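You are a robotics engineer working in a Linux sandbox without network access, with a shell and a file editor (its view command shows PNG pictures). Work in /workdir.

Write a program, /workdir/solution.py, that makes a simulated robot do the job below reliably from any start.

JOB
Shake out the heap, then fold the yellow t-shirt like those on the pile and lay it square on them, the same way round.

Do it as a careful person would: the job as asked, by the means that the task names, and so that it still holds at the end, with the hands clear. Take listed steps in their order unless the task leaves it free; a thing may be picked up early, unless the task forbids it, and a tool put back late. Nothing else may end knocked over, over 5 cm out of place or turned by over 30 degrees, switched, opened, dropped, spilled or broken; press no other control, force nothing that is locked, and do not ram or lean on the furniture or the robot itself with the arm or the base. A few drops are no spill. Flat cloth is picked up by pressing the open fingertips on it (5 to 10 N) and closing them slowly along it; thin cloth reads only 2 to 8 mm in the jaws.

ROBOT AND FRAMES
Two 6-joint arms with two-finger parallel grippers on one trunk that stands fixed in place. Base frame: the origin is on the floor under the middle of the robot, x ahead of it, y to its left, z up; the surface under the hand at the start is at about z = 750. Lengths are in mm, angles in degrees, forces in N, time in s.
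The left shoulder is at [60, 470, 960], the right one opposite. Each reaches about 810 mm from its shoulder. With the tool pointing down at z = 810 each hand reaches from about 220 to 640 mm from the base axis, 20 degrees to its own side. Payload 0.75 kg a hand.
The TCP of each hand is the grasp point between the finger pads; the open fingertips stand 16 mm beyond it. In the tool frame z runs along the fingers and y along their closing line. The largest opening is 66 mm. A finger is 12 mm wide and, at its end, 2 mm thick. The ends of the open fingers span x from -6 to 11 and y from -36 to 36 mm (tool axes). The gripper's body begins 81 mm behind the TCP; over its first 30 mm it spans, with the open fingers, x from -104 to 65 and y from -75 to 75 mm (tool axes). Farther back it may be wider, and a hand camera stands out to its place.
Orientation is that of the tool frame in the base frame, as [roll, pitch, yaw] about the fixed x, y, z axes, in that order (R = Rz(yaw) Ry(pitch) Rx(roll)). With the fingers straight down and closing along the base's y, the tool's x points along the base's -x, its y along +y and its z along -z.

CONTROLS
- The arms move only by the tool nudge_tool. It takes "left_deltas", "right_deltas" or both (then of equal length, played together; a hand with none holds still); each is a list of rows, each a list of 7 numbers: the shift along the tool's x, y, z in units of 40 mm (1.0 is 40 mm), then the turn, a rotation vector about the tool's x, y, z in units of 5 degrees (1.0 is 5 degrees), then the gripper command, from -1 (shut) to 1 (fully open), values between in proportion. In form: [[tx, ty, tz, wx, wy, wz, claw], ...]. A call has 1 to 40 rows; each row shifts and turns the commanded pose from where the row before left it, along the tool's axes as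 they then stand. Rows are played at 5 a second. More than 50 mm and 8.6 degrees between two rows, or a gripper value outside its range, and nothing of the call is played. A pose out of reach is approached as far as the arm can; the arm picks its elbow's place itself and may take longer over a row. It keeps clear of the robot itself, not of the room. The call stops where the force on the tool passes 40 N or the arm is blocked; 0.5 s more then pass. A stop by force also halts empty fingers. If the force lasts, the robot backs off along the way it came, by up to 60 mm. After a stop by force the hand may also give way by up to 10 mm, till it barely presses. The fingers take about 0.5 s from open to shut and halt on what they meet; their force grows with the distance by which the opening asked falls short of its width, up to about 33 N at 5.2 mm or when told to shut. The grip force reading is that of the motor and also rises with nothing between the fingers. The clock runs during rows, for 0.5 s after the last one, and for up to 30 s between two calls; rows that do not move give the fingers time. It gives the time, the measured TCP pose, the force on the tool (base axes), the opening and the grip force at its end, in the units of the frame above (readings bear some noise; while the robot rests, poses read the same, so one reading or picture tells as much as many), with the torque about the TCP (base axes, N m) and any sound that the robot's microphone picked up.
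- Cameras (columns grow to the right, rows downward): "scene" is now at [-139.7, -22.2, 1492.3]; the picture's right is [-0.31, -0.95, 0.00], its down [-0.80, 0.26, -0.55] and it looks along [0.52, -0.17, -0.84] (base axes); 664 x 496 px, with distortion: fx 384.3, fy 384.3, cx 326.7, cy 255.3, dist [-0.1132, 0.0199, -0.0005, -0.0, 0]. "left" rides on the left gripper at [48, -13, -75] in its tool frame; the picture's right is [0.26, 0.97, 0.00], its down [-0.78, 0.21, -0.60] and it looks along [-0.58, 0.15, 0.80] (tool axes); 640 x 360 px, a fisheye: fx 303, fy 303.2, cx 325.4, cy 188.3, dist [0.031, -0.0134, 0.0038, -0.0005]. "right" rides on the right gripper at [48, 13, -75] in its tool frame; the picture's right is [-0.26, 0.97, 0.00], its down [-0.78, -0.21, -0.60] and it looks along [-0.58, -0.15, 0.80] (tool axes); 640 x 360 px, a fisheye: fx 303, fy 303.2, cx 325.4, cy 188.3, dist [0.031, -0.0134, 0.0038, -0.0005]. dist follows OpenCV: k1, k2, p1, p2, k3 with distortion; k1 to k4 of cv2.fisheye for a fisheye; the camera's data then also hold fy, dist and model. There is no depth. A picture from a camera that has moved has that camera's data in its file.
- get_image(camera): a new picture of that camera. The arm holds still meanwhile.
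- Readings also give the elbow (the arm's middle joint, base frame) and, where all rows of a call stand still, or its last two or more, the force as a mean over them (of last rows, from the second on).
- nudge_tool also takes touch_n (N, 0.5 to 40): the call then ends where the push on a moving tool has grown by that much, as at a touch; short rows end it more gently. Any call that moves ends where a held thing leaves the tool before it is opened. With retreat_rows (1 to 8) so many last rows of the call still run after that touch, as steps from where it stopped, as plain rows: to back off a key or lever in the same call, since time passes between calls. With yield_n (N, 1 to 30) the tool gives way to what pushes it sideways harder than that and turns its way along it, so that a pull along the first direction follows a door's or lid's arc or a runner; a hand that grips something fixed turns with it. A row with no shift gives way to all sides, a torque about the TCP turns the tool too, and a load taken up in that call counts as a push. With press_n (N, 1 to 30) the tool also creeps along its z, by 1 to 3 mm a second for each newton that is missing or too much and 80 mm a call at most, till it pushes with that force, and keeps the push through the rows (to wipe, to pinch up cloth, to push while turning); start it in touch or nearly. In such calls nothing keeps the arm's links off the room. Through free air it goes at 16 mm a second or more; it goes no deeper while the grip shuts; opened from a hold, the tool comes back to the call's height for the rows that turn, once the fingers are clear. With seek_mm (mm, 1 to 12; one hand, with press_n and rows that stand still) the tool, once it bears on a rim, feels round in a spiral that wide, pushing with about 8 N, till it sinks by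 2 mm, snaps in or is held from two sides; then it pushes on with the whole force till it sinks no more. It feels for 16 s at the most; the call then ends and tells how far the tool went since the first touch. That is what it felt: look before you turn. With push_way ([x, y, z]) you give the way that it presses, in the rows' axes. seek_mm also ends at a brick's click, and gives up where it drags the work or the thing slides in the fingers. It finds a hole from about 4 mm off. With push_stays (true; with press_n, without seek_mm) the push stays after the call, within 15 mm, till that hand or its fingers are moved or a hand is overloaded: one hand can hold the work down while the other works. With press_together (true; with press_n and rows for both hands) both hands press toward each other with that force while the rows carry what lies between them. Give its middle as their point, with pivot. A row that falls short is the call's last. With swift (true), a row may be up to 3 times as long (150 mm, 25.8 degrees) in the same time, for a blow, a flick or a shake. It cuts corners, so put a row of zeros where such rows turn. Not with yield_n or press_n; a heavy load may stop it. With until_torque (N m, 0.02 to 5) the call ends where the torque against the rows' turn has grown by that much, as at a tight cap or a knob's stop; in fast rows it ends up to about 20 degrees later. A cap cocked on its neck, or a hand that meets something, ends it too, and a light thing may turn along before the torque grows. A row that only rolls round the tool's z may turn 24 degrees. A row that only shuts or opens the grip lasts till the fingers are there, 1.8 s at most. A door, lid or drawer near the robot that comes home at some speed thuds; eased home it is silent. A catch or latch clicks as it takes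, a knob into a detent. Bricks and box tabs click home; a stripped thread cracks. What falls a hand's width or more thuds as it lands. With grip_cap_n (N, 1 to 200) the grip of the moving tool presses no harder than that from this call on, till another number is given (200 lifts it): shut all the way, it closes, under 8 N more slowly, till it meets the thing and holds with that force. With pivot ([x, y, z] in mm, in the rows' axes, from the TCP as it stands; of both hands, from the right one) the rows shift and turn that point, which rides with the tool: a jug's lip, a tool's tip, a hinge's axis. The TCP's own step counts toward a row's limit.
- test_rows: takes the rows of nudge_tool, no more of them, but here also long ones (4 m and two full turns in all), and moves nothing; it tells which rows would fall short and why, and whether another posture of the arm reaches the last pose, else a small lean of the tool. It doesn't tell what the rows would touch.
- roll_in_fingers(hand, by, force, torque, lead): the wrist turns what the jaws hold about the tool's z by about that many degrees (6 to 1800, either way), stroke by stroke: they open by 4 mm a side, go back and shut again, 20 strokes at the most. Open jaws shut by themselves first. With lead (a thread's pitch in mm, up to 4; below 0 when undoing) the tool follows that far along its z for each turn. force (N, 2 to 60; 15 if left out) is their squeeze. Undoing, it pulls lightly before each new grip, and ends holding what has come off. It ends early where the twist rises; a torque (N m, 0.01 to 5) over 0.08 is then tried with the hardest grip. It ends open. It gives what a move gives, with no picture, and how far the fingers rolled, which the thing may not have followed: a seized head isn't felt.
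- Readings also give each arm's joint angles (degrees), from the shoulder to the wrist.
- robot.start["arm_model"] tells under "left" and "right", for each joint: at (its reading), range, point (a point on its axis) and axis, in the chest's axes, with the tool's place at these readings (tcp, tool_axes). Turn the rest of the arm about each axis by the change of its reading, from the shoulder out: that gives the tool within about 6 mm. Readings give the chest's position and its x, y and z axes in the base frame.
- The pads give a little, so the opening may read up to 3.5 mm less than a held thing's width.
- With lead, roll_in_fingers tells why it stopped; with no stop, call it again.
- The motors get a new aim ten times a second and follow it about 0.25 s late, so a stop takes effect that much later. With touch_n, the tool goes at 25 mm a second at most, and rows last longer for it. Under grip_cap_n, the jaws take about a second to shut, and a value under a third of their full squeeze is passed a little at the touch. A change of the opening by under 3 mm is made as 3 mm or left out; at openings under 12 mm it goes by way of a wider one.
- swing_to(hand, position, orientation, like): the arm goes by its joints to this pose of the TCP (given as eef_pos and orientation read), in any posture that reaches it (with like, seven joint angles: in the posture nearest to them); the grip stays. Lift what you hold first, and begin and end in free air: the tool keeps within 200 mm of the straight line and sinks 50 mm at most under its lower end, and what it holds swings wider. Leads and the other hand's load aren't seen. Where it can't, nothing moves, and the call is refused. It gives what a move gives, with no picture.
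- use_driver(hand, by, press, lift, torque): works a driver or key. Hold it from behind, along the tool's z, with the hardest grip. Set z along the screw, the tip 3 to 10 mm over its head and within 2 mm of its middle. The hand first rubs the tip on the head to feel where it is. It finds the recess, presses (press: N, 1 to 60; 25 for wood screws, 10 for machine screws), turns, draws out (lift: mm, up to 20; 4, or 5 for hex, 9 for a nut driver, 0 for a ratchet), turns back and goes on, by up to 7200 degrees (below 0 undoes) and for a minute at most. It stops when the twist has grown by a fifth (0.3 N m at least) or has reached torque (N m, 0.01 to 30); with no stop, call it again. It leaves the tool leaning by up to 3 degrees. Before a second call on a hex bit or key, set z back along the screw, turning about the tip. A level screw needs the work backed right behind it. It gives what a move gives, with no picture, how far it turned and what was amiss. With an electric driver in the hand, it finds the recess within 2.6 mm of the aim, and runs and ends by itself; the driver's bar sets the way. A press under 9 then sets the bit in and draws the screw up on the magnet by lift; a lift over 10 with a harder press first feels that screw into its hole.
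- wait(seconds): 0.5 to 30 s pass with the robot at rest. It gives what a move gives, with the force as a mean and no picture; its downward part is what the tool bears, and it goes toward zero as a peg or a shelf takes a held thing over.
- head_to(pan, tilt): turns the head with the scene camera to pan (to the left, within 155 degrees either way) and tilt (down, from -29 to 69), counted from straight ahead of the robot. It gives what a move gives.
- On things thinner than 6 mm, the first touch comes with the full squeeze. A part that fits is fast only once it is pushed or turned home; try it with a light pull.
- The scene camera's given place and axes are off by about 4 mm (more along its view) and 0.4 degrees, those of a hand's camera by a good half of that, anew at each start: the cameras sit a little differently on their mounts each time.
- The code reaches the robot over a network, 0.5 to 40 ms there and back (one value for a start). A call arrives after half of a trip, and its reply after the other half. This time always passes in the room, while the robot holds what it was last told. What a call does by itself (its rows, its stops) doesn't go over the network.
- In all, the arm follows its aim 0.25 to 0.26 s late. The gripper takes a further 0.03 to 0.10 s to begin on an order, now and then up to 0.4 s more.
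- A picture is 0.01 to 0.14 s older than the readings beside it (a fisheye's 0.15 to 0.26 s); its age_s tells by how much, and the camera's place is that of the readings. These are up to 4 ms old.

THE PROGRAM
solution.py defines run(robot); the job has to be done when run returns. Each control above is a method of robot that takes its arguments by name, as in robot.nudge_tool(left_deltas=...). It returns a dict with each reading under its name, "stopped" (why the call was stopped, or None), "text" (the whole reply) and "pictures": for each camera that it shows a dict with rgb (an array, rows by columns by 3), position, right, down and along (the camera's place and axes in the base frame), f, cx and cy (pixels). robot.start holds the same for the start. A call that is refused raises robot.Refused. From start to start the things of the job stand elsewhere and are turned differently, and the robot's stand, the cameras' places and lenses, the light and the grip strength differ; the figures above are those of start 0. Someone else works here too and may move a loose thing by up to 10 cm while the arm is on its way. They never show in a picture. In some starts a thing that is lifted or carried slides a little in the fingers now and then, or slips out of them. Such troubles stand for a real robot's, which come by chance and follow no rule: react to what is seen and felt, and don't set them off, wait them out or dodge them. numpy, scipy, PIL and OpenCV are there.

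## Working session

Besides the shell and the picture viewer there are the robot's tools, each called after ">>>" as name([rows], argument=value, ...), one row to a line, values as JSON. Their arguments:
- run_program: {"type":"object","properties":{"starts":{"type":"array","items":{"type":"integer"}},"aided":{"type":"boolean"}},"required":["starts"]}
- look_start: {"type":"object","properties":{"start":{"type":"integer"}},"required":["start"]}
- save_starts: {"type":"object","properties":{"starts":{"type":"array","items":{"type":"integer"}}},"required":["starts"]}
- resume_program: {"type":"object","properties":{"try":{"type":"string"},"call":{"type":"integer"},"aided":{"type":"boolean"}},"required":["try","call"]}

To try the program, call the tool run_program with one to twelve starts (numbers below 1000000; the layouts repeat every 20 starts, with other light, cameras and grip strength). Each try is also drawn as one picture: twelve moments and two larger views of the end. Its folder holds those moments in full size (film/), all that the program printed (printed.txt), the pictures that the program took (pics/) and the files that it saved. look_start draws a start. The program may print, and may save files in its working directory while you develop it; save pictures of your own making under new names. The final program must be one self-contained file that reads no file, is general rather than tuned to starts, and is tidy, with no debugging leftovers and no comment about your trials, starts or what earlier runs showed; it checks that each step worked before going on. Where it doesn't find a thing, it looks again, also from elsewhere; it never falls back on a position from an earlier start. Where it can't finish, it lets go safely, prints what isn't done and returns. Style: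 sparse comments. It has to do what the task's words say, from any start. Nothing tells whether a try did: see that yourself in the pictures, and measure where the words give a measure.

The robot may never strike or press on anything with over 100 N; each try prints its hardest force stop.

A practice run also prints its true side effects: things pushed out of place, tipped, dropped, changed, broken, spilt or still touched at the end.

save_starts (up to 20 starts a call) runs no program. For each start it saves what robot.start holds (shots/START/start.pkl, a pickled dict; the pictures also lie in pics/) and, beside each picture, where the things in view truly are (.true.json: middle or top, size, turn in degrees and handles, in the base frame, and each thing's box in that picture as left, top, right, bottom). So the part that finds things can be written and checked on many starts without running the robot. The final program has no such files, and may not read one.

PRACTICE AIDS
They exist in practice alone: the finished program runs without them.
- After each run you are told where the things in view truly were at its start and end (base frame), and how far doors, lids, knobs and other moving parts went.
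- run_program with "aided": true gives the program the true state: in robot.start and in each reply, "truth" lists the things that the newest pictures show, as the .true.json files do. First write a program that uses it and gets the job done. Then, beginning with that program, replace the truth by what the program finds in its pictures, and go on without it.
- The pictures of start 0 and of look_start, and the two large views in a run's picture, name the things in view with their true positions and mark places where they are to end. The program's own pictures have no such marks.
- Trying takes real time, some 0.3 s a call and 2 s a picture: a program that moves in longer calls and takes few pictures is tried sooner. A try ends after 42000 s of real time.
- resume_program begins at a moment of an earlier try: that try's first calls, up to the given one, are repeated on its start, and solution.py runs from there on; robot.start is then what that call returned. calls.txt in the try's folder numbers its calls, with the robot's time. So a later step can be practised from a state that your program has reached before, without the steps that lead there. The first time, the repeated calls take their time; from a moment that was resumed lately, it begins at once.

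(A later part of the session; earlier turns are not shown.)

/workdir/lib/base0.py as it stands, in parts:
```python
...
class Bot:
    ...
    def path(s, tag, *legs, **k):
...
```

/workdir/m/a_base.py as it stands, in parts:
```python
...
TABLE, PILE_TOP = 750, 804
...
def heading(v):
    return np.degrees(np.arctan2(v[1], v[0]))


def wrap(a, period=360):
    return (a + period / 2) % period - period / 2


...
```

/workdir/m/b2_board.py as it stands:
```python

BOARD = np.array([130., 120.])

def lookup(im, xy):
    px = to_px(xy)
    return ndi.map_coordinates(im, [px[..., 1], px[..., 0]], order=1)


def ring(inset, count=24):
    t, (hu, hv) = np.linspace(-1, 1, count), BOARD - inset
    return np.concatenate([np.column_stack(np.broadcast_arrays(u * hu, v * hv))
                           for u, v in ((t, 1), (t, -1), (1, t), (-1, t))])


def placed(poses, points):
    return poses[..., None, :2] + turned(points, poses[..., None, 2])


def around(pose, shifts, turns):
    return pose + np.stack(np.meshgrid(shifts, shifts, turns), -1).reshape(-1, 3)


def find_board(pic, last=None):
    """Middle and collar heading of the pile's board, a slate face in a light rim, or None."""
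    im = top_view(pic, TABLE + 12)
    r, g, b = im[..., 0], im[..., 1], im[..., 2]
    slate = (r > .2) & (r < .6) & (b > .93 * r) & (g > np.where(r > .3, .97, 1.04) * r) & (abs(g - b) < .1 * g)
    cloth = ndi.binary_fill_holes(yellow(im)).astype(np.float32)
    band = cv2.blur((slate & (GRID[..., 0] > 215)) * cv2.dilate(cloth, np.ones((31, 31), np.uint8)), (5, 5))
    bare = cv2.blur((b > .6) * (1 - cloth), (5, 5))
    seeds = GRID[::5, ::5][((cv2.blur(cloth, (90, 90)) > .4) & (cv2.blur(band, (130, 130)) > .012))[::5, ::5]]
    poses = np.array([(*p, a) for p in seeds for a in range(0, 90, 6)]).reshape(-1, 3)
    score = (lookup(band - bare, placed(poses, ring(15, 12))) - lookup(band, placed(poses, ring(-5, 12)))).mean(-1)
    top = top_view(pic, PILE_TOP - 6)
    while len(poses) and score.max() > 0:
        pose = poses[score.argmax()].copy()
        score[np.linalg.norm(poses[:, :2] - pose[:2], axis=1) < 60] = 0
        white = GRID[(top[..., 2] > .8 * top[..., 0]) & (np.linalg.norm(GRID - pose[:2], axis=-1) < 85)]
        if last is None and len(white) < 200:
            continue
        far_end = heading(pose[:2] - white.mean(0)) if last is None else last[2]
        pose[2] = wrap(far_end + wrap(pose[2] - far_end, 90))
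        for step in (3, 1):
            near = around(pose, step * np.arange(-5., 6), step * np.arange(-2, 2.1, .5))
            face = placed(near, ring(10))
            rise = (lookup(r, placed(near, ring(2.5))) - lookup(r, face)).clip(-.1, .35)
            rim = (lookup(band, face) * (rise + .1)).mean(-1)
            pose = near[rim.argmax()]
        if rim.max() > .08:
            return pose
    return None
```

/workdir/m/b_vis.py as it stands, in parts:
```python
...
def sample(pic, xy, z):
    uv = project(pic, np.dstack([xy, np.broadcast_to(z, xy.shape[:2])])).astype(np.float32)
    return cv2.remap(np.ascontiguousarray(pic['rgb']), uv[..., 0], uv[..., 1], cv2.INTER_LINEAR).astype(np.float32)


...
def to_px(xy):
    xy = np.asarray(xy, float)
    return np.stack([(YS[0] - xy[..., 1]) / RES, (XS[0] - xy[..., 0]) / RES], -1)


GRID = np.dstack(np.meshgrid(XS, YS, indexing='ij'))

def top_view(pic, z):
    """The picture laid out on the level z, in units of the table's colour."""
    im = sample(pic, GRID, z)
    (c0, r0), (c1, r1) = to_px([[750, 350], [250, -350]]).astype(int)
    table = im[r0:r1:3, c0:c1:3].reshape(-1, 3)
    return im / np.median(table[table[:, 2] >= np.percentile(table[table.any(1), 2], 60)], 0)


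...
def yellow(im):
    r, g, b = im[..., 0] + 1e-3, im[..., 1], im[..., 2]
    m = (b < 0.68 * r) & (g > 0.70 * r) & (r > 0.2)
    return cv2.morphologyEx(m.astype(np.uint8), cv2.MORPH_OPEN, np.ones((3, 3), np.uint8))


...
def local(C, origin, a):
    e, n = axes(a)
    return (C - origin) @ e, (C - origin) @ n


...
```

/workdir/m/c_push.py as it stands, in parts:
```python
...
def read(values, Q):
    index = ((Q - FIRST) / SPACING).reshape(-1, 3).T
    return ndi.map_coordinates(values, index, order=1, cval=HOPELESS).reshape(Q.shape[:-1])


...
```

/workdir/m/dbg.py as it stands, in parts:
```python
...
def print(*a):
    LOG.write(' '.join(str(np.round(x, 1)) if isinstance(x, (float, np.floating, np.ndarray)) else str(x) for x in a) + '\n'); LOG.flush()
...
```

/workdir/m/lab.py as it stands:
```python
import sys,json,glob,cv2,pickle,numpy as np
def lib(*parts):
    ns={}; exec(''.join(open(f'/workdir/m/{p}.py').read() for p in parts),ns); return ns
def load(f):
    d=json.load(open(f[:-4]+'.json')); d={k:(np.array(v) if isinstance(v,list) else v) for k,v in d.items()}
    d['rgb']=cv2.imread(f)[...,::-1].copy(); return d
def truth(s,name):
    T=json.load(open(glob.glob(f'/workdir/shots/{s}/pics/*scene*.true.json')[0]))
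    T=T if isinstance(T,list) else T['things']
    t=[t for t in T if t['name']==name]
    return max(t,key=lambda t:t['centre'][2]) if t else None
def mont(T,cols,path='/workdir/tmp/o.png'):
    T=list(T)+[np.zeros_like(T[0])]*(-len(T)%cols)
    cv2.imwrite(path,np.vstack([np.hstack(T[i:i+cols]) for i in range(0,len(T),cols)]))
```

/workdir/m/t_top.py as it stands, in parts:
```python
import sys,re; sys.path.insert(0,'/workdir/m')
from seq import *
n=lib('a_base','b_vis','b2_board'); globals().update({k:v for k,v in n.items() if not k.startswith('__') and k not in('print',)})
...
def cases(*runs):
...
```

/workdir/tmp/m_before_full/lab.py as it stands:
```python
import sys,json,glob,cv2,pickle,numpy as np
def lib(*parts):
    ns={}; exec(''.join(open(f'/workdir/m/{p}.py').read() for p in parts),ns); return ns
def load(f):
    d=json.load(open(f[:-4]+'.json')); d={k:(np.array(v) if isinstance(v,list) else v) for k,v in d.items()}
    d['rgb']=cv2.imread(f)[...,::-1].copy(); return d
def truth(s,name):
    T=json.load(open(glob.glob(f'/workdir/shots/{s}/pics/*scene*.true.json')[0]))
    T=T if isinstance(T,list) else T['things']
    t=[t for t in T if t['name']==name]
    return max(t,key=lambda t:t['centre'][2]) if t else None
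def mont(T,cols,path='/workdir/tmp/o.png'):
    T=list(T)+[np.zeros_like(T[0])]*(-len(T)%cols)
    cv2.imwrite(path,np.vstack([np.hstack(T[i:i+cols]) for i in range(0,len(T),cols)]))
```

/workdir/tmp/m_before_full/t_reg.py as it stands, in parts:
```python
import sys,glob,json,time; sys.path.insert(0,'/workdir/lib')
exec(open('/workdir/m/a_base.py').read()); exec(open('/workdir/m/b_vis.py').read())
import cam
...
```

View /workdir/tmp/o.png

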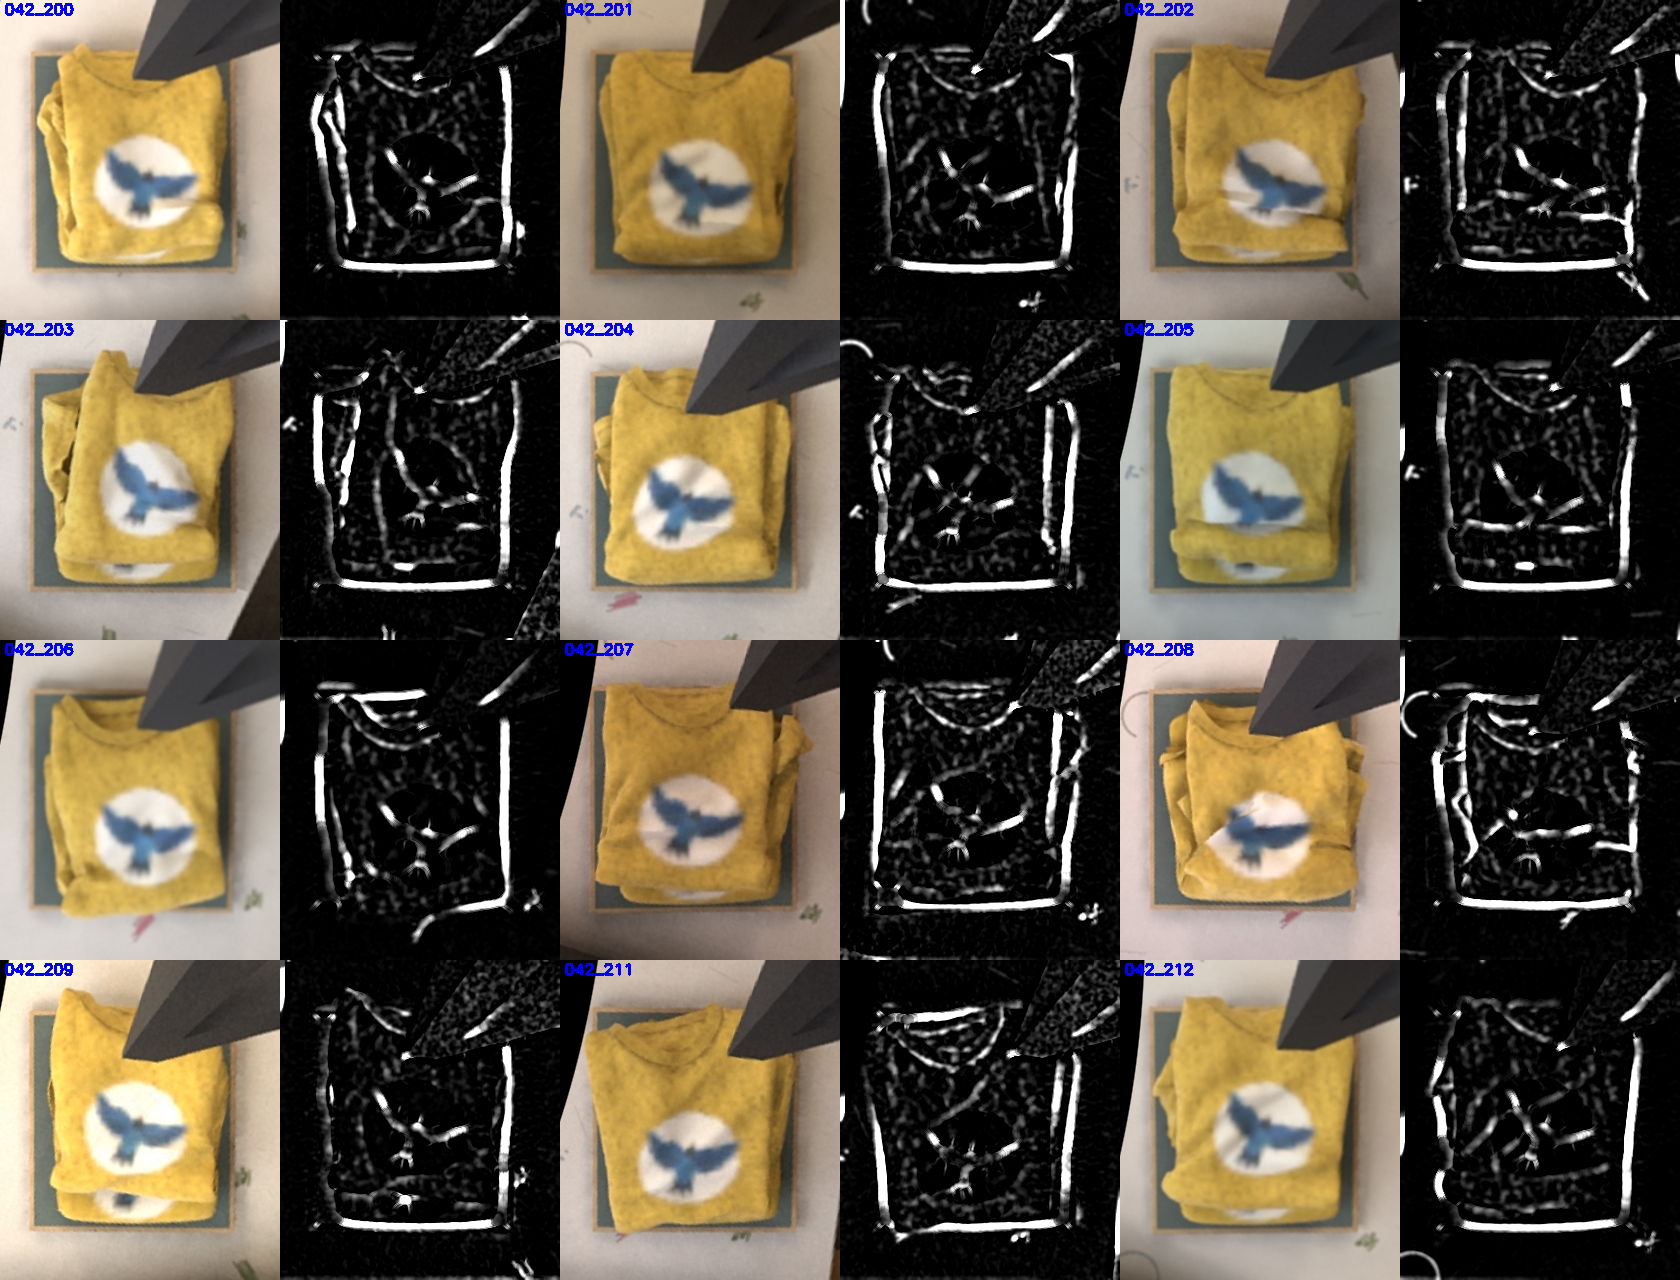

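```bash
cd /workdir && cat >> m/b2_board.py <<'E'


FOLDED = np.array([114.5, 94.5])


def find_collar(im, cloth, d):
    """The lowest point of the collar's seam, a dark arc, in a view with the coordinates d."""
    shade = cv2.GaussianBlur(np.log(im[..., :2].sum(-1) + .02), (0, 0), 1.2)
    seam = cv2.morphologyEx(shade, cv2.MORPH_BLACKHAT, np.ones((9, 9))).clip(0, .1) * ndi.binary_erosion(cloth, iterations=3)
    v = np.linspace(-48, 48, 25)
    poses = np.stack(np.meshgrid(np.arange(35., 112, 2), np.arange(-56., 57, 2), [-8, 0, 8]), -1).reshape(-1, 3)
    arcs = np.array([placed(poses, np.column_stack([v ** 2 / flat, v])) for flat in (65, 80, 100)]) - d[0, 0]
    score = ndi.map_coordinates(seam, np.moveaxis(arcs, -1, 0), order=1).mean(-1).max(0)
    return poses[score.argmax(), :2]


def flaws(pic, board):
    """What is amiss with the shirt on the pile, in a picture from above."""
    seen = find_board(pic, board)
    if seen is None:
        return ['it hides the board']
    d = np.dstack(np.mgrid[-170:171, -150:151]).astype(float)
    im = lookup_colours(pic, placed(seen + (board - seen) * [.15, .15, 0], d), PILE_TOP + 21)
    cloth = yellow(im)
    labels = ndi.label(ndi.binary_opening(ndi.binary_fill_holes(cloth), np.ones((7, 7))))[0]
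    whole = labels == max(labels[170, 150], 1)
    holes, count = ndi.label(ndi.binary_opening(whole & (cloth == 0), np.ones((3, 3))))
    areas = np.sort(np.r_[0, 0, np.bincount(holes.ravel())[1:]])
    sides = []
    for axis in (0, 1):
        for sign in (1, -1):
            reach = np.where(whole, sign * d[..., axis], 0).max(axis)[abs(d[..., 1 - axis].mean(axis)) < FOLDED[1 - axis] - 10]
            sides.append([reach.max() - FOLDED[axis], reach.max() - np.percentile(reach, 70)])
    collar = find_collar(im, cloth, d)
    return np.array(sides), areas[-2:], collar, im
E
python3 - <<'E'
p='/workdir/m/b_vis.py'; s=open(p).read()
s=s.replace('''def top_view(pic, z):
    """The picture laid out on the level z, in units of the table's colour."""
    im = sample(pic, GRID, z)
    (c0, r0), (c1, r1) = to_px([[750, 350], [250, -350]]).astype(int)
    table = im[r0:r1:3, c0:c1:3].reshape(-1, 3)
    return im / np.median(table[table[:, 2] >= np.percentile(table[table.any(1), 2], 60)], 0)
''','''def top_view(pic, z, xy=GRID):
    """The picture laid out on the level z, in units of the table's colour."""
    table = sample(pic, np.dstack(np.mgrid[250:750:6, -350:350:6]), TABLE).reshape(-1, 3)
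    return sample(pic, xy, z) / np.median(table[table[:, 2] >= np.percentile(table[table.any(1), 2], 60)], 0)
''')
open(p,'w').write(s)
p='/workdir/m/b2_board.py'; s=open(p).read()
s=s.replace("lookup_colours(pic, placed(seen + (board - seen) * [.15, .15, 0], d), PILE_TOP + 21)","top_view(pic, PILE_TOP + 21, placed(seen + (board - seen) * [.15, .15, 0], d))")
open(p,'w').write(s)
E
cat > m/t_fl.py <<'E'
import sys; sys.path.insert(0,'/workdir/m')
from t_top import *
T=[]
for name,pic,b,neck in cases(*sys.argv[1:]):
    r=flaws(pic,b)
    if len(r)==1: print(name,r); continue
    sides,areas,collar,im=r
    print(name,'out',sides[:,0].round().astype(int),'spike',sides[:,1].round().astype(int),'areas',areas,'collar',collar,'true',None if neck is None else neck.round())
    o=np.ascontiguousarray((im[::-1,::-1,::-1]*190).clip(0,255).astype(np.uint8)); cv2.circle(o,(int(150-collar[1]),int(170-collar[0])),3,(0,0,255),-1)
    cv2.rectangle(o,(55,55),(245,285),(255,0,0),1); cv2.putText(o,name,(4,14),0,.5,(255,0,0),2); T.append(o)
mont(T,7)
E
python3 m/t_fl.py 042 039 037
```

```text
042_200 out [  0 -12   6  -2] spike [5 2 9 9] areas [   0 7572] collar [67.  2.] true [118.   4.]
042_201 out [ -4 -10   6   2] spike [2 1 7 1] areas [   0 8292] collar [67. 14.] true [115.   4.]
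042_202 out [  2 -12  -2  10] spike [5 2 3 8] areas [   0 6942] collar [ 67. -18.] true [115. -22.]
042_203 out [ 14 -12   2   0] spike [26  1  2  0] areas [  12 7331] collar [ 77. -32.] true [120. -28.]
042_204 out [ -2 -10  12   0] spike [ 3  2 10  0] areas [   0 7545] collar [73. 28.] true [119.  13.]
042_205 out [  2 -12  -2   0] spike [ 5  2  3 10] areas [   0 6938] collar [71. 10.] true [117.   7.]
042_206 out [ -4   2   2 -10] spike [9 3 3 5] areas [   0 7913] collar [53. 26.] true [107.  18.]
042_207 out [  2 -12  12  16] spike [ 4  2  8 14] areas [   0 7615] collar [73. 18.] true [117.  15.]
042_208 out [-14 -14   4  12] spike [6 1 7 8] areas [   0 6608] collar [51. 20.] true [97.  9.]
042_209 out [ 16 -12  -4   0] spike [16  1  2 10] areas [   0 7730] collar [89. 20.] true [121.   9.]
042_211 out [ 2 -2 20  4] spike [ 5  9  7 10] areas [   0 7518] collar [53. 26.] true [104.  37.]
042_212 out [  8 -10  12   4] spike [ 8  2 13  3] areas [   0 7662] collar [83. -2.] true [121.  -0.]
039_200 out [  6   8   0 -10] spike [10  3  5  3] areas [   0 7786] collar [65.  0.] true None
039_201 out [ 4 14 -2  0] spike [10  4  4  8] areas [   0 7835] collar [ 59. -20.] true None
039_202 out [10 -4  2  8] spike [8 1 2 2] areas [   0 7165] collar [65.  0.] true None
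039_203 out [ 2 -6  8  2] spike [5 1 5 1] areas [  75 8022] collar [63. -6.] true None
039_204 out [  8   4  -6 -10] spike [20  3  1  1] areas [   0 7152] collar [85. 56.] true None
039_205 out [ 2 10 18  0] spike [ 4  6 22  0] areas [   0 7497] collar [63. 12.] true None
039_206 out [-12  14  12   0] spike [ 9  5 11 11] areas [   0 7505] collar [55. 16.] true None
039_207 out [ 14 -10   2   0] spike [11  1  3  1] areas [   0 7035] collar [ 71. -20.] true None
039_208 out [-14  32   8   8] spike [ 7 12 13  6] areas [  15 7954] collar [35. 30.] true None
039_209 out [ 8 -6 14  0] spike [22  1 13  0] areas [   0 6993] collar [59. 54.] true None
039_211 out [ 6  6 10  8] spike [10  2  6  8] areas [  25 6872] collar [55. 30.] true None
037_100 out [ 0 18 12 14] spike [ 9  2  7 14] areas [   0 7853] collar [51.  2.] true [104.  -5.]
037_102 ['it hides the board']
037_105 out [ 2  6 -4  0] spike [3 4 1 7] areas [   0 8195] collar [73.  4.] true [121.   3.]
037_106 ['it hides the board']
037_108 ['it hides the board']
037_112 out [ 6 10 -4 -6] spike [11  1  2  7] areas [   0 8482] collar [67. -2.] true [119. -14.]
037_114 ['it hides the board']
037_115 out [ 0 -4 16  0] spike [4 9 2 4] areas [   0 7187] collar [71. 36.] true [121.  22.]
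037_116 out [ 4 10  4  4] spike [5 2 2 2] areas [   0 8537] collar [61. -4.] true [118.   1.]
037_118 out [12 -6  4 -6] spike [10  5  3  5] areas [   0 7950] collar [ 79. -12.] true [122. -19.]
```

View /workdir/tmp/o.png

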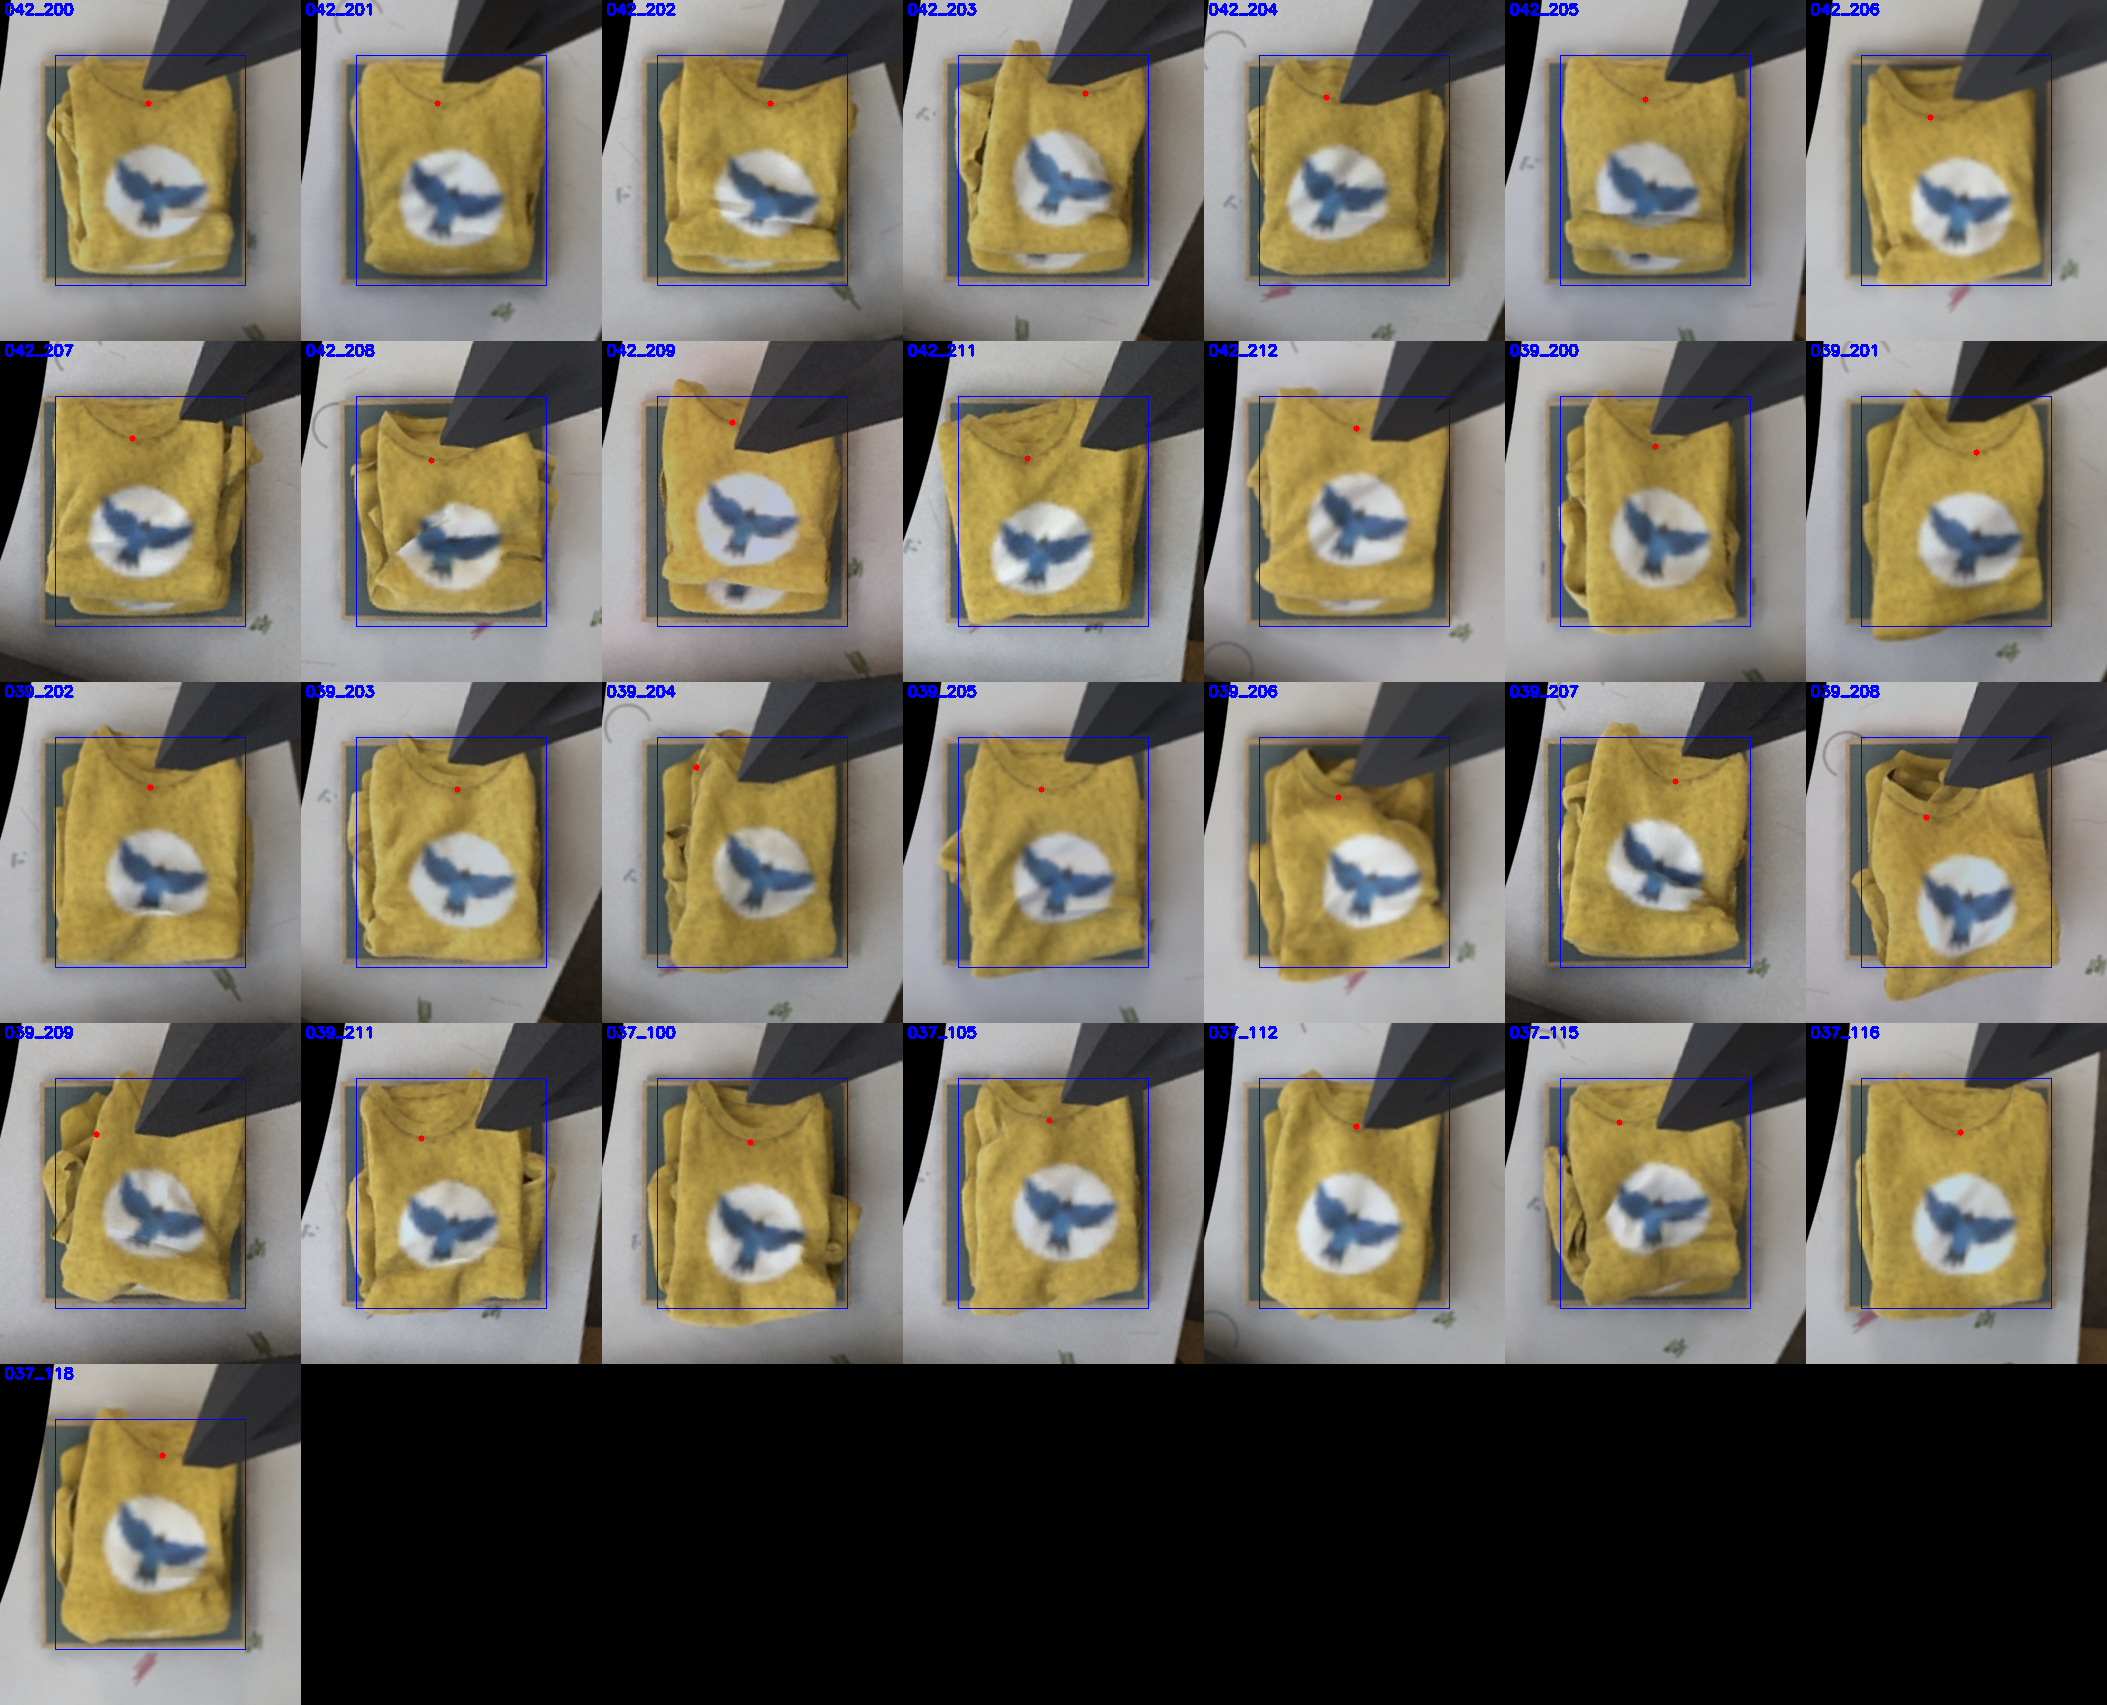

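```bash
cd /workdir && cat > tmp/x.py <<'E'
import sys; sys.path.insert(0,'/workdir/m')
from t_top import *
T=[]
for name,pic,b,neck in cases('037_start102','037_start106','037_start108','037_start114','036'):
    print(name,b,find_board(pic,b))
    if find_board(pic,b) is None: T.append(pic['rgb'][...,::-1])
mont(T,3)
E
python3 tmp/x.py
```

```text
037_102 [ 414. -348.  -18.] None
037_106 [ 380.  -332.   -23.5] None
037_108 [ 461.  -357.     7.5] None
037_114 [ 367. -441.    6.] None
036_1 [ 472. -376.   31.] [ 469.  -380.    26.5]
036_15 [ 471. -317.   28.] [ 486. -310.   30.]
036_18 [ 490. -317.   -8.] [ 470. -308.  -13.]
036_19 [ 400.  -485.    -6.5] [ 372.  -502.    -6.5]
036_2 [ 364.  -348.     0.5] [ 355.  -341.     1.5]
036_3 [ 427. -437.   27.] [ 420. -448.   27.]
036_4 [ 444. -366.   28.] [ 458. -383.   28.]
036_5 [ 437. -318.   -3.] [ 427. -304.   -4.]
036_7 [ 354.  -380.     6.5] [ 357.  -364.     7.5]
```

View /workdir/tmp/o.png

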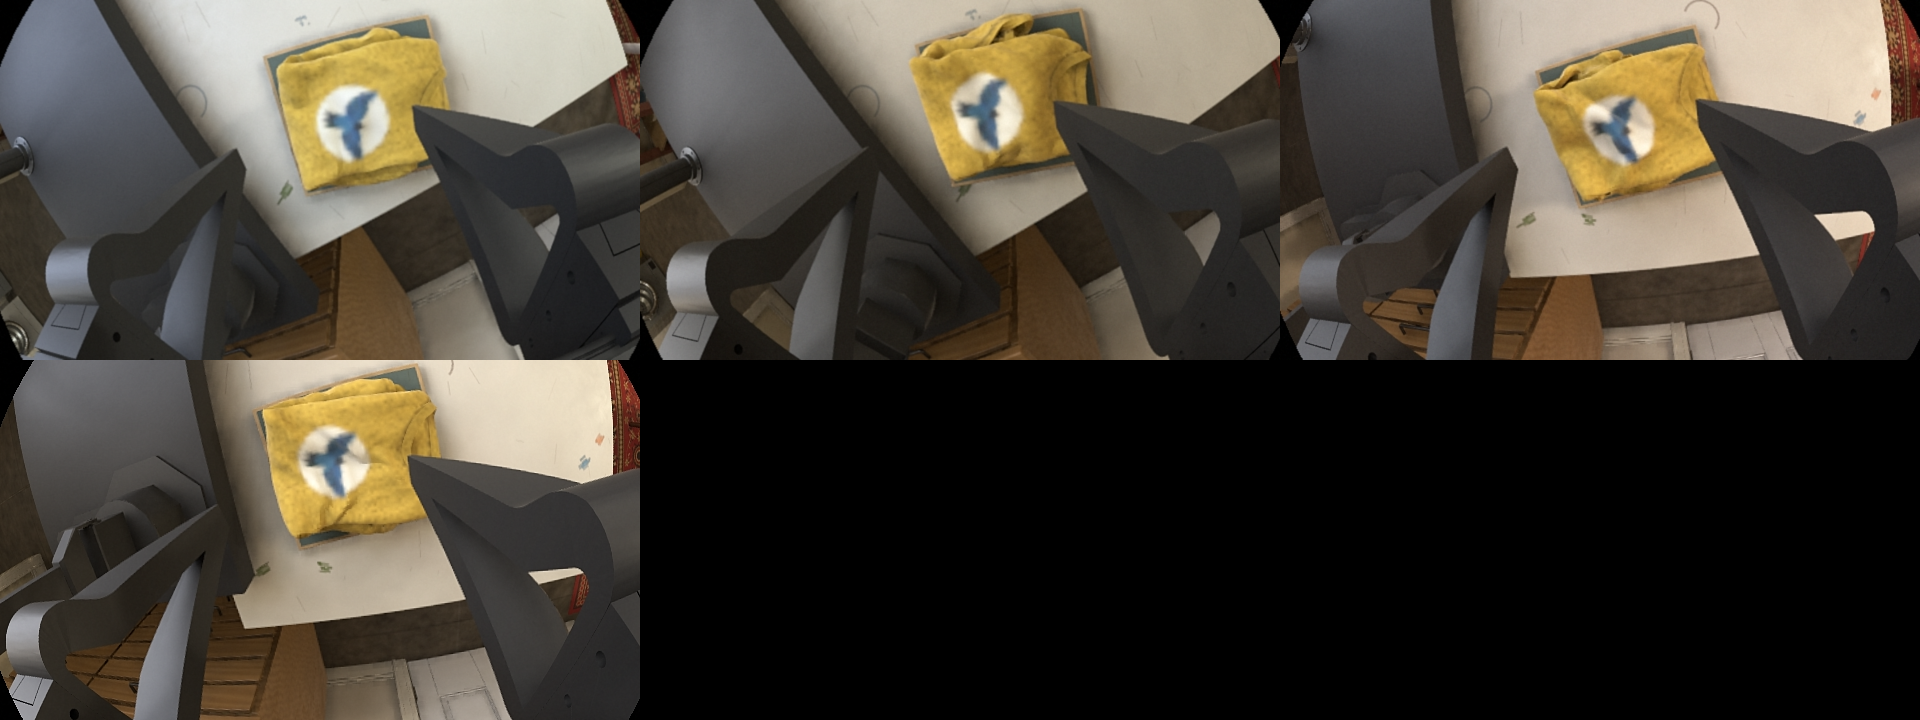

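```bash
cd /workdir && python3 - <<'E'
p='/workdir/m/b2_board.py'; s=open(p).read()
i=s.index('def find_board'); 
s=s[:i]+'''def slate_band(im):
    """Where the board's slate face shows beside cloth, and the cloth."""
    r, g, b = im[..., 0], im[..., 1], im[..., 2]
    slate = (r > .2) & (r < .6) & (b > .93 * r) & (g > np.where(r > .3, .97, 1.04) * r) & (abs(g - b) < .1 * g)
    cloth = ndi.binary_fill_holes(yellow(im)).astype(np.float32)
    return cv2.blur((slate & (GRID[..., 0] > 215)) * cv2.dilate(cloth, np.ones((31, 31), np.uint8)), (5, 5)), cloth


def fit_board(im, band, pose, reach=5):
    """The pose near the given one that best shows a slate face in a light rim, and how well."""
    for step, count in ((3, reach), (1, 5)):
        near = around(pose, step * np.arange(-count, count + 1.), step * np.arange(-2, 2.1, .5))
        face = placed(near, ring(10))
        rise = (lookup(im[..., 0], placed(near, ring(2.5))) - lookup(im[..., 0], face)).clip(-.1, .35)
        rim = (lookup(band, face) * (rise + .1)).mean(-1)
        pose = near[rim.argmax()]
    return pose, rim.max()


def find_board(pic, last=None):
    """Middle and collar heading of the pile's board, or None."""
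    im, top = top_view(pic, TABLE + 12), top_view(pic, PILE_TOP - 6)
    band, cloth = slate_band(im)
    bare = cv2.blur((im[..., 2] > .6) * (1 - cloth), (5, 5))
    seeds = GRID[::5, ::5][((cv2.blur(cloth, (90, 90)) > .4) & (cv2.blur(band, (130, 130)) > .012))[::5, ::5]]
    poses = np.array([(*p, a) for p in seeds for a in range(0, 90, 6)]).reshape(-1, 3)
    score = (lookup(band - bare, placed(poses, ring(15, 12))) - lookup(band, placed(poses, ring(-5, 12)))).mean(-1)
    while len(poses) and score.max() > 0:
        pose = poses[score.argmax()].copy()
        score[np.linalg.norm(poses[:, :2] - pose[:2], axis=1) < 60] = 0
        white = GRID[(top[..., 2] > .8 * top[..., 0]) & (np.linalg.norm(GRID - pose[:2], axis=-1) < 85)]
        if last is None and len(white) < 200:
            continue
        far_end = heading(pose[:2] - white.mean(0)) if last is None else last[2]
        pose[2] = wrap(far_end + wrap(pose[2] - far_end, 90))
        pose, quality = fit_board(im, band, pose)
        if quality > .08:
            return pose
    return None


def find_collar(im, cloth, d):
    """The lowest point of the collar's seam, a dark arc, in a view with the coordinates d."""
    shade = cv2.GaussianBlur(np.log(im[..., :2].sum(-1) + .02), (0, 0), 1.2)
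    seam = cv2.morphologyEx(shade, cv2.MORPH_BLACKHAT, np.ones((9, 9))).clip(0, .1) * ndi.binary_erosion(cloth, iterations=3)
    v = np.linspace(-48, 48, 25)
    poses = np.stack(np.meshgrid(np.arange(35., 112, 2), np.arange(-56., 57, 2), [-4, 0, 4]), -1).reshape(-1, 3)
    arcs = np.array([placed(poses, np.column_stack([v ** 2 / flat, v])) for flat in (65, 80, 100)]) - d[0, 0]
    score = ndi.map_coordinates(seam, np.moveaxis(arcs, -1, 0), order=1).mean(-1).max(0)
    return poses[score.argmax(), :2]


def flaws(pic, board):
    """What is amiss with the shirt on the pile, in a hand's picture from above."""
    im = top_view(pic, TABLE + 12)
    seen = fit_board(im, slate_band(im)[0], board, 13)[0]
    d = np.dstack(np.mgrid[-170:171, -150:151]).astype(float)
    im = top_view(pic, PILE_TOP + 21, placed(seen + (board - seen) * [.15, .15, 0], d))
    cloth = yellow(im)
    labels = ndi.label(ndi.binary_opening(ndi.binary_fill_holes(cloth), np.ones((7, 7))))[0]
    whole = labels == max(labels[170, 150], 1)
    pale = ndi.label((cloth == 0) & (abs(d) < [100, 80]).all(-1) & (d[..., 0] < 45))[0]
    own, below = np.sort(np.r_[0, 0, np.bincount(pale.ravel())[1:]])[:-3:-1]
    beyond, spike = [], []
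    for axis in (0, 1):
        for sign in (1, -1):
            edge = np.where(whole, sign * d[..., axis], 0).max(axis)[abs(d[..., 1 - axis].mean(axis)) < FOLDED[1 - axis] - 10]
            beyond.append(edge.max() - FOLDED[axis])
            spike.append(edge.max() - np.percentile(edge, 70))
    collar = find_collar(im, cloth, d)
    print('looks', np.array(beyond), np.array(spike), own, below, collar, seen - board)  #D
    DEBUG[:] = [im, collar]  #D
    found = {'it stands over the pile': max(beyond) > 21, 'something sticks out': max(spike[1:]) > 15,
             'it is short of the near edge': below > 450, 'it is not smooth': own < 6400,
             'its collar is off the middle': abs(collar[1]) > 23 or not 45 < collar[0] < 98}
    return [flaw for flaw, shown in found.items() if shown]
DEBUG = []  #D
'''
s=s.replace("BOARD = np.array([130., 120.])","BOARD, FOLDED = np.array([130., 120.]), np.array([114.5, 94.5])")
open(p,'w').write(s)
E
cat > m/t_fl.py <<'E'
import sys; sys.path.insert(0,'/workdir/m')
from t_top import *
import t_top
T=[]; t_top.n['print']=lambda *a:print(*[np.round(x).astype(int) if isinstance(x,np.ndarray) else x for x in a[1:]],end=' ')
for name,pic,b,neck in cases(*sys.argv[1:]):
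    print(name,end=' '); r=flaws(pic,b); im,collar=DEBUG
    print('true',None if neck is None else neck.round(),r)
    o=np.ascontiguousarray((im[::-1,::-1,::-1]*190).clip(0,255).astype(np.uint8)); cv2.circle(o,(int(150-collar[1]),int(170-collar[0])),3,(0,0,255),-1)
    cv2.rectangle(o,(55,55),(245,285),(255,0,0),1); o=cv2.resize(o,None,fx=1.3,fy=1.3,interpolation=cv2.INTER_CUBIC); cv2.putText(o,name,(4,14),0,.5,(255,0,0),2)
    for k,t in enumerate(r): cv2.putText(o,t,(4,435-16*k),0,.5,(0,0,255),1)
    T.append(o)
mont(T,4 if len(T)<13 else 5 if len(T)<21 else 7)
E
python3 m/t_fl.py 042 039 037
```

```text
042_200 [  0 -12   6  -2] [5 2 9 9] 7572 300 [67  2] [-12 -14  -1] true [118.   4.] []
042_201 [ -4 -10   6   2] [2 1 7 1] 8292 35 [67 10] [-2  1 -4] true [115.   4.] []
042_202 [  2 -12  -2  10] [5 2 3 8] 6943 504 [ 67 -22] [-5 -2  1] true [115. -22.] ['it is short of the near edge']
042_203 [ 14 -12   2   0] [26  1  2  0] 7331 969 [ 77 -32] [ -8 -11   0] true [120. -28.] ['it is short of the near edge', 'its collar is off the middle']
042_204 [ -2 -10  12   0] [ 3  2 10  0] 7545 123 [71 22] [ 10 -22   0] true [119.  13.] []
042_205 [  2 -12  -2   0] [ 5  2  3 10] 6939 991 [71  6] [-13  14   0] true [117.   7.] ['it is short of the near edge']
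042_206 [ -4   2   2 -10] [9 3 3 5] 7913 34 [53 22] [12 -6  0] true [107.  18.] []
042_207 [  2 -12  12  16] [ 4  2  8 14] 7617 523 [71 12] [-14  16   0] true [117.  15.] ['it is short of the near edge']
042_208 [-14 -14   4  12] [6 1 7 8] 6608 91 [51 16] [ 13 -20   2] true [97.  9.] []
042_209 [ 16 -12  -4   0] [16  1  2 10] 7730 1715 [87 12] [  8 -18   2] true [121.   9.] ['it is short of the near edge']
042_211 [ 2 -2 20  4] [ 5  9  7 10] 7518 89 [53 28] [10 17  3] true [104.  37.] ['its collar is off the middle']
042_212 [  8 -10  12   4] [ 8  2 13  3] 7662 615 [83 -6] [12 19 -3] true [121.  -0.] ['it is short of the near edge']
039_200 [  6   8   0 -10] [10  3  5  3] 7786 92 [65 -4] [-14 -13  -1] true None []
039_201 [ 4 14 -2  0] [10  4  4  8] 7835 18 [ 59 -16] [-2  1 -4] true None []
039_202 [10 -4  2  8] [8 1 2 2] 7165 0 [65 -4] [-7  0  1] true None []
039_203 [ 2 -6  8  2] [5 1 5 1] 8022 0 [63 -6] [ -9 -11   0] true None []
039_204 [  8   4  -6 -10] [20  3  1  1] 7154 0 [85 56] [  8 -24   0] true None ['its collar is off the middle']
039_205 [ 2 10 18  0] [ 4  6 22  0] 7497 30 [61  2] [-14  13   0] true None ['something sticks out']
039_206 [-12  14  12   0] [ 9  5 11 11] 7505 25 [55 14] [ 7 -6  0] true None []
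039_207 [ 14 -10   2   0] [11  1  3  1] 7035 49 [ 71 -24] [-13  16   0] true None ['its collar is off the middle']
039_208 [-14  32   8   8] [ 7 12 13  6] 7812 0 [35 26] [ 12 -21   2] true None ['it stands over the pile', 'its collar is off the middle']
039_209 [ 8 -6 14  0] [22  1 13  0] 6995 111 [35 38] [  6 -18   2] true None ['its collar is off the middle']
039_211 [ 6  6 10  8] [10  2  6  8] 6872 100 [55 20] [11 14  2] true None []
037_100 [ 0 18 12 14] [ 9  2  7 14] 7855 2 [51 -2] [-2 -2 -1] true [104.  -5.] []
037_102 [ 0 -8 14  2] [2 0 8 3] 7572 28 [73 -6] [ -1 -12   0] true [119. -18.] []
037_105 [ 2  6 -4  0] [3 4 1 7] 8195 28 [73  4] [-16  11   0] true [121.   3.] []
037_106 [ 0  4 22 -4] [12  3  6  7] 7525 0 [83 10] [16 -8 -2] true [98. -8.] ['it stands over the pile']
037_108 [ 2  4 12  2] [3 5 6 1] 6994 8 [67 20] [ -9 -22   2] true [122.  21.] []
037_112 [ 6 10 -4 -6] [11  1  2  7] 8482 193 [67 -2] [ 4 15 -2] true [119. -14.] []
037_114 [ 20 -14  14   8] [5 1 2 7] 7070 462 [77  0] [-16   8   2] true [117.  -6.] ['it is short of the near edge']
037_115 [ 0 -4 16  0] [4 9 2 4] 7187 141 [71 32] [ 6 -4  1] true [121.  22.] ['its collar is off the middle']
037_116 [ 4 10  4  4] [5 2 2 2] 8537 0 [61 -4] [-24  28  -1] true [118.   1.] []
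037_118 [12 -6  4 -6] [10  5  3  5] 7950 80 [ 79 -16] [10 13  2] true [122. -19.] []
```

```bash
cd /workdir && cat > m/t_lag.py <<'E'
import sys,re; sys.path.insert(0,'/workdir/m')
from lab import *
n=lib('a_base','b_vis'); local=n['local']
A=lambda s:np.array(re.findall(r'-?\d+\.?\d*(?:e[-+]\d+)?',s),float)
for d in sorted(glob.glob(f'/workdir/runs/{sys.argv[1]}_start*')):
    L=open(d+'/log.txt').read().split('\n')
    for k in [i for i,l in enumerate(L) if l.startswith('packet')]:
        held=A(L[k].split('held')[1])[:4]; err=A(L[k].split('error')[1]); b=None; o=[]; neck=[]
        tb=[A(l.split('true')[1]) for l in L[:k] if l.startswith('board') and 'true [' in l]
        for i in range(k,len(L)):
            l=L[i]
            if l.startswith('at hang'): b=A(l.split(']')[-2])
            if l.startswith('#') and 'turn_onto' not in l: break
            if b is not None and 'nudge' in l and 'park' not in l:
                P=[A(x)[:3] for x in L[i+1:i+5] if x.startswith(('    l ','    r '))][:2]
                if len(P)==2: o.append([np.r_[local(p[:2]-e,b[:2],b[2]),p[2]] for p,e in zip(P,err.reshape(2,2))])
            if b is not None and l.startswith('    T ') and tb: neck.append(local(A(l)[12:14],tb[-1][:2],tb[-1][2])[1])
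        if len(o)<5: continue
        o=np.array(o); f1=o[3]
        print(d[-3:],'held',held.round(),'hang dz %.0f'%(o[0,0,2]-o[0,1,2]-held[0]+held[2]),'f1: u+L',(f1[:,0]+held[[0,2]]).round(),'v',f1[:,1].round(),'z',f1[:,2],'rel',(o[4][:,0]+held[[0,2]]).round(),o[4][:,2],'neck',np.round(neck), 'boarderr',(b-tb[-1]).round() if tb else '')
E
python3 m/t_lag.py 042
```

```text
200 held [199.  54. 199. -54.] hang dz -6 f1: u+L [149. 144.] v [ 59. -57.] z [831. 827.] rel [113. 116.] [826. 835.] neck [-9.  5.  5.  4.] boarderr [ 7.  5. -0.]
201 held [200.  65. 202. -65.] hang dz 17 f1: u+L [150. 147.] v [ 67. -68.] z [830. 827.] rel [113. 116.] [822. 823.] neck [ 16. -10.  -2.   4.] boarderr [1. 1. 0.]
202 held [200.  63. 202. -61.] hang dz -4 f1: u+L [152. 146.] v [ 67. -63.] z [829. 827.] rel [121. 117.] [823. 823.] neck [-23. -16. -12. -25.] boarderr [-2.  1. -0.]
203 held [198.  56. 200. -54.] hang dz -5 f1: u+L [150. 145.] v [ 66. -58.] z [824. 827.] rel [116. 119.] [834. 838.] neck [-17.  -7. -17. -27.] boarderr [5. 0. 0.]
204 held [200.  60. 203. -59.] hang dz 10 f1: u+L [156. 147.] v [ 72. -58.] z [831. 827.] rel [120. 118.] [817. 823.] neck [-0. -5.  4. 12.] boarderr [-3.  2. -0.]
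205 held [191.  65. 205. -59.] hang dz 3 f1: u+L [151. 148.] v [ 70. -62.] z [828. 827.] rel [115. 118.] [819. 823.] neck [-6. -6. -2.  2.] boarderr [ 7. -1. -0.]
206 held [201.  59. 207. -60.] hang dz 5 f1: u+L [144. 147.] v [ 63. -62.] z [831. 824.] rel [118. 117.] [829. 839.] neck [ 3. -1.  7. 16.] boarderr [ 4. -4. -0.]
207 held [200.  67. 198. -65.] hang dz -11 f1: u+L [148. 147.] v [ 78. -70.] z [826. 828.] rel [122. 117.] [821. 823.] neck [10. 16. 12. 11.] boarderr [11. -2.  0.]
208 held [195.  61. 193. -64.] hang dz 2 f1: u+L [151. 146.] v [ 70. -67.] z [823. 826.] rel [113. 118.] [821. 824.] neck [ 0.  3. 11.  8.] boarderr [-5.  1.  0.]
209 held [194.  56. 199. -56.] hang dz 2 f1: u+L [163. 149.] v [ 61. -59.] z [824. 825.] rel [105. 116.] [821. 837.] neck [ -3. -10.  16.   4.] boarderr [-1.  3. -0.]
211 held [200.  61. 206. -58.] hang dz 3 f1: u+L [158. 145.] v [ 65. -59.] z [826. 826.] rel [112. 117.] [823. 824.] neck [13.  9. 15. 11.] boarderr [ 2. -4. -0.]
212 held [207.  65. 209. -62.] hang dz -1 f1: u+L [159. 147.] v [ 89. -57.] z [825. 828.] rel [113. 117.] [820. 825.] neck [-8. -2. -5.  2.] boarderr [ 1. -1.  0.]
```

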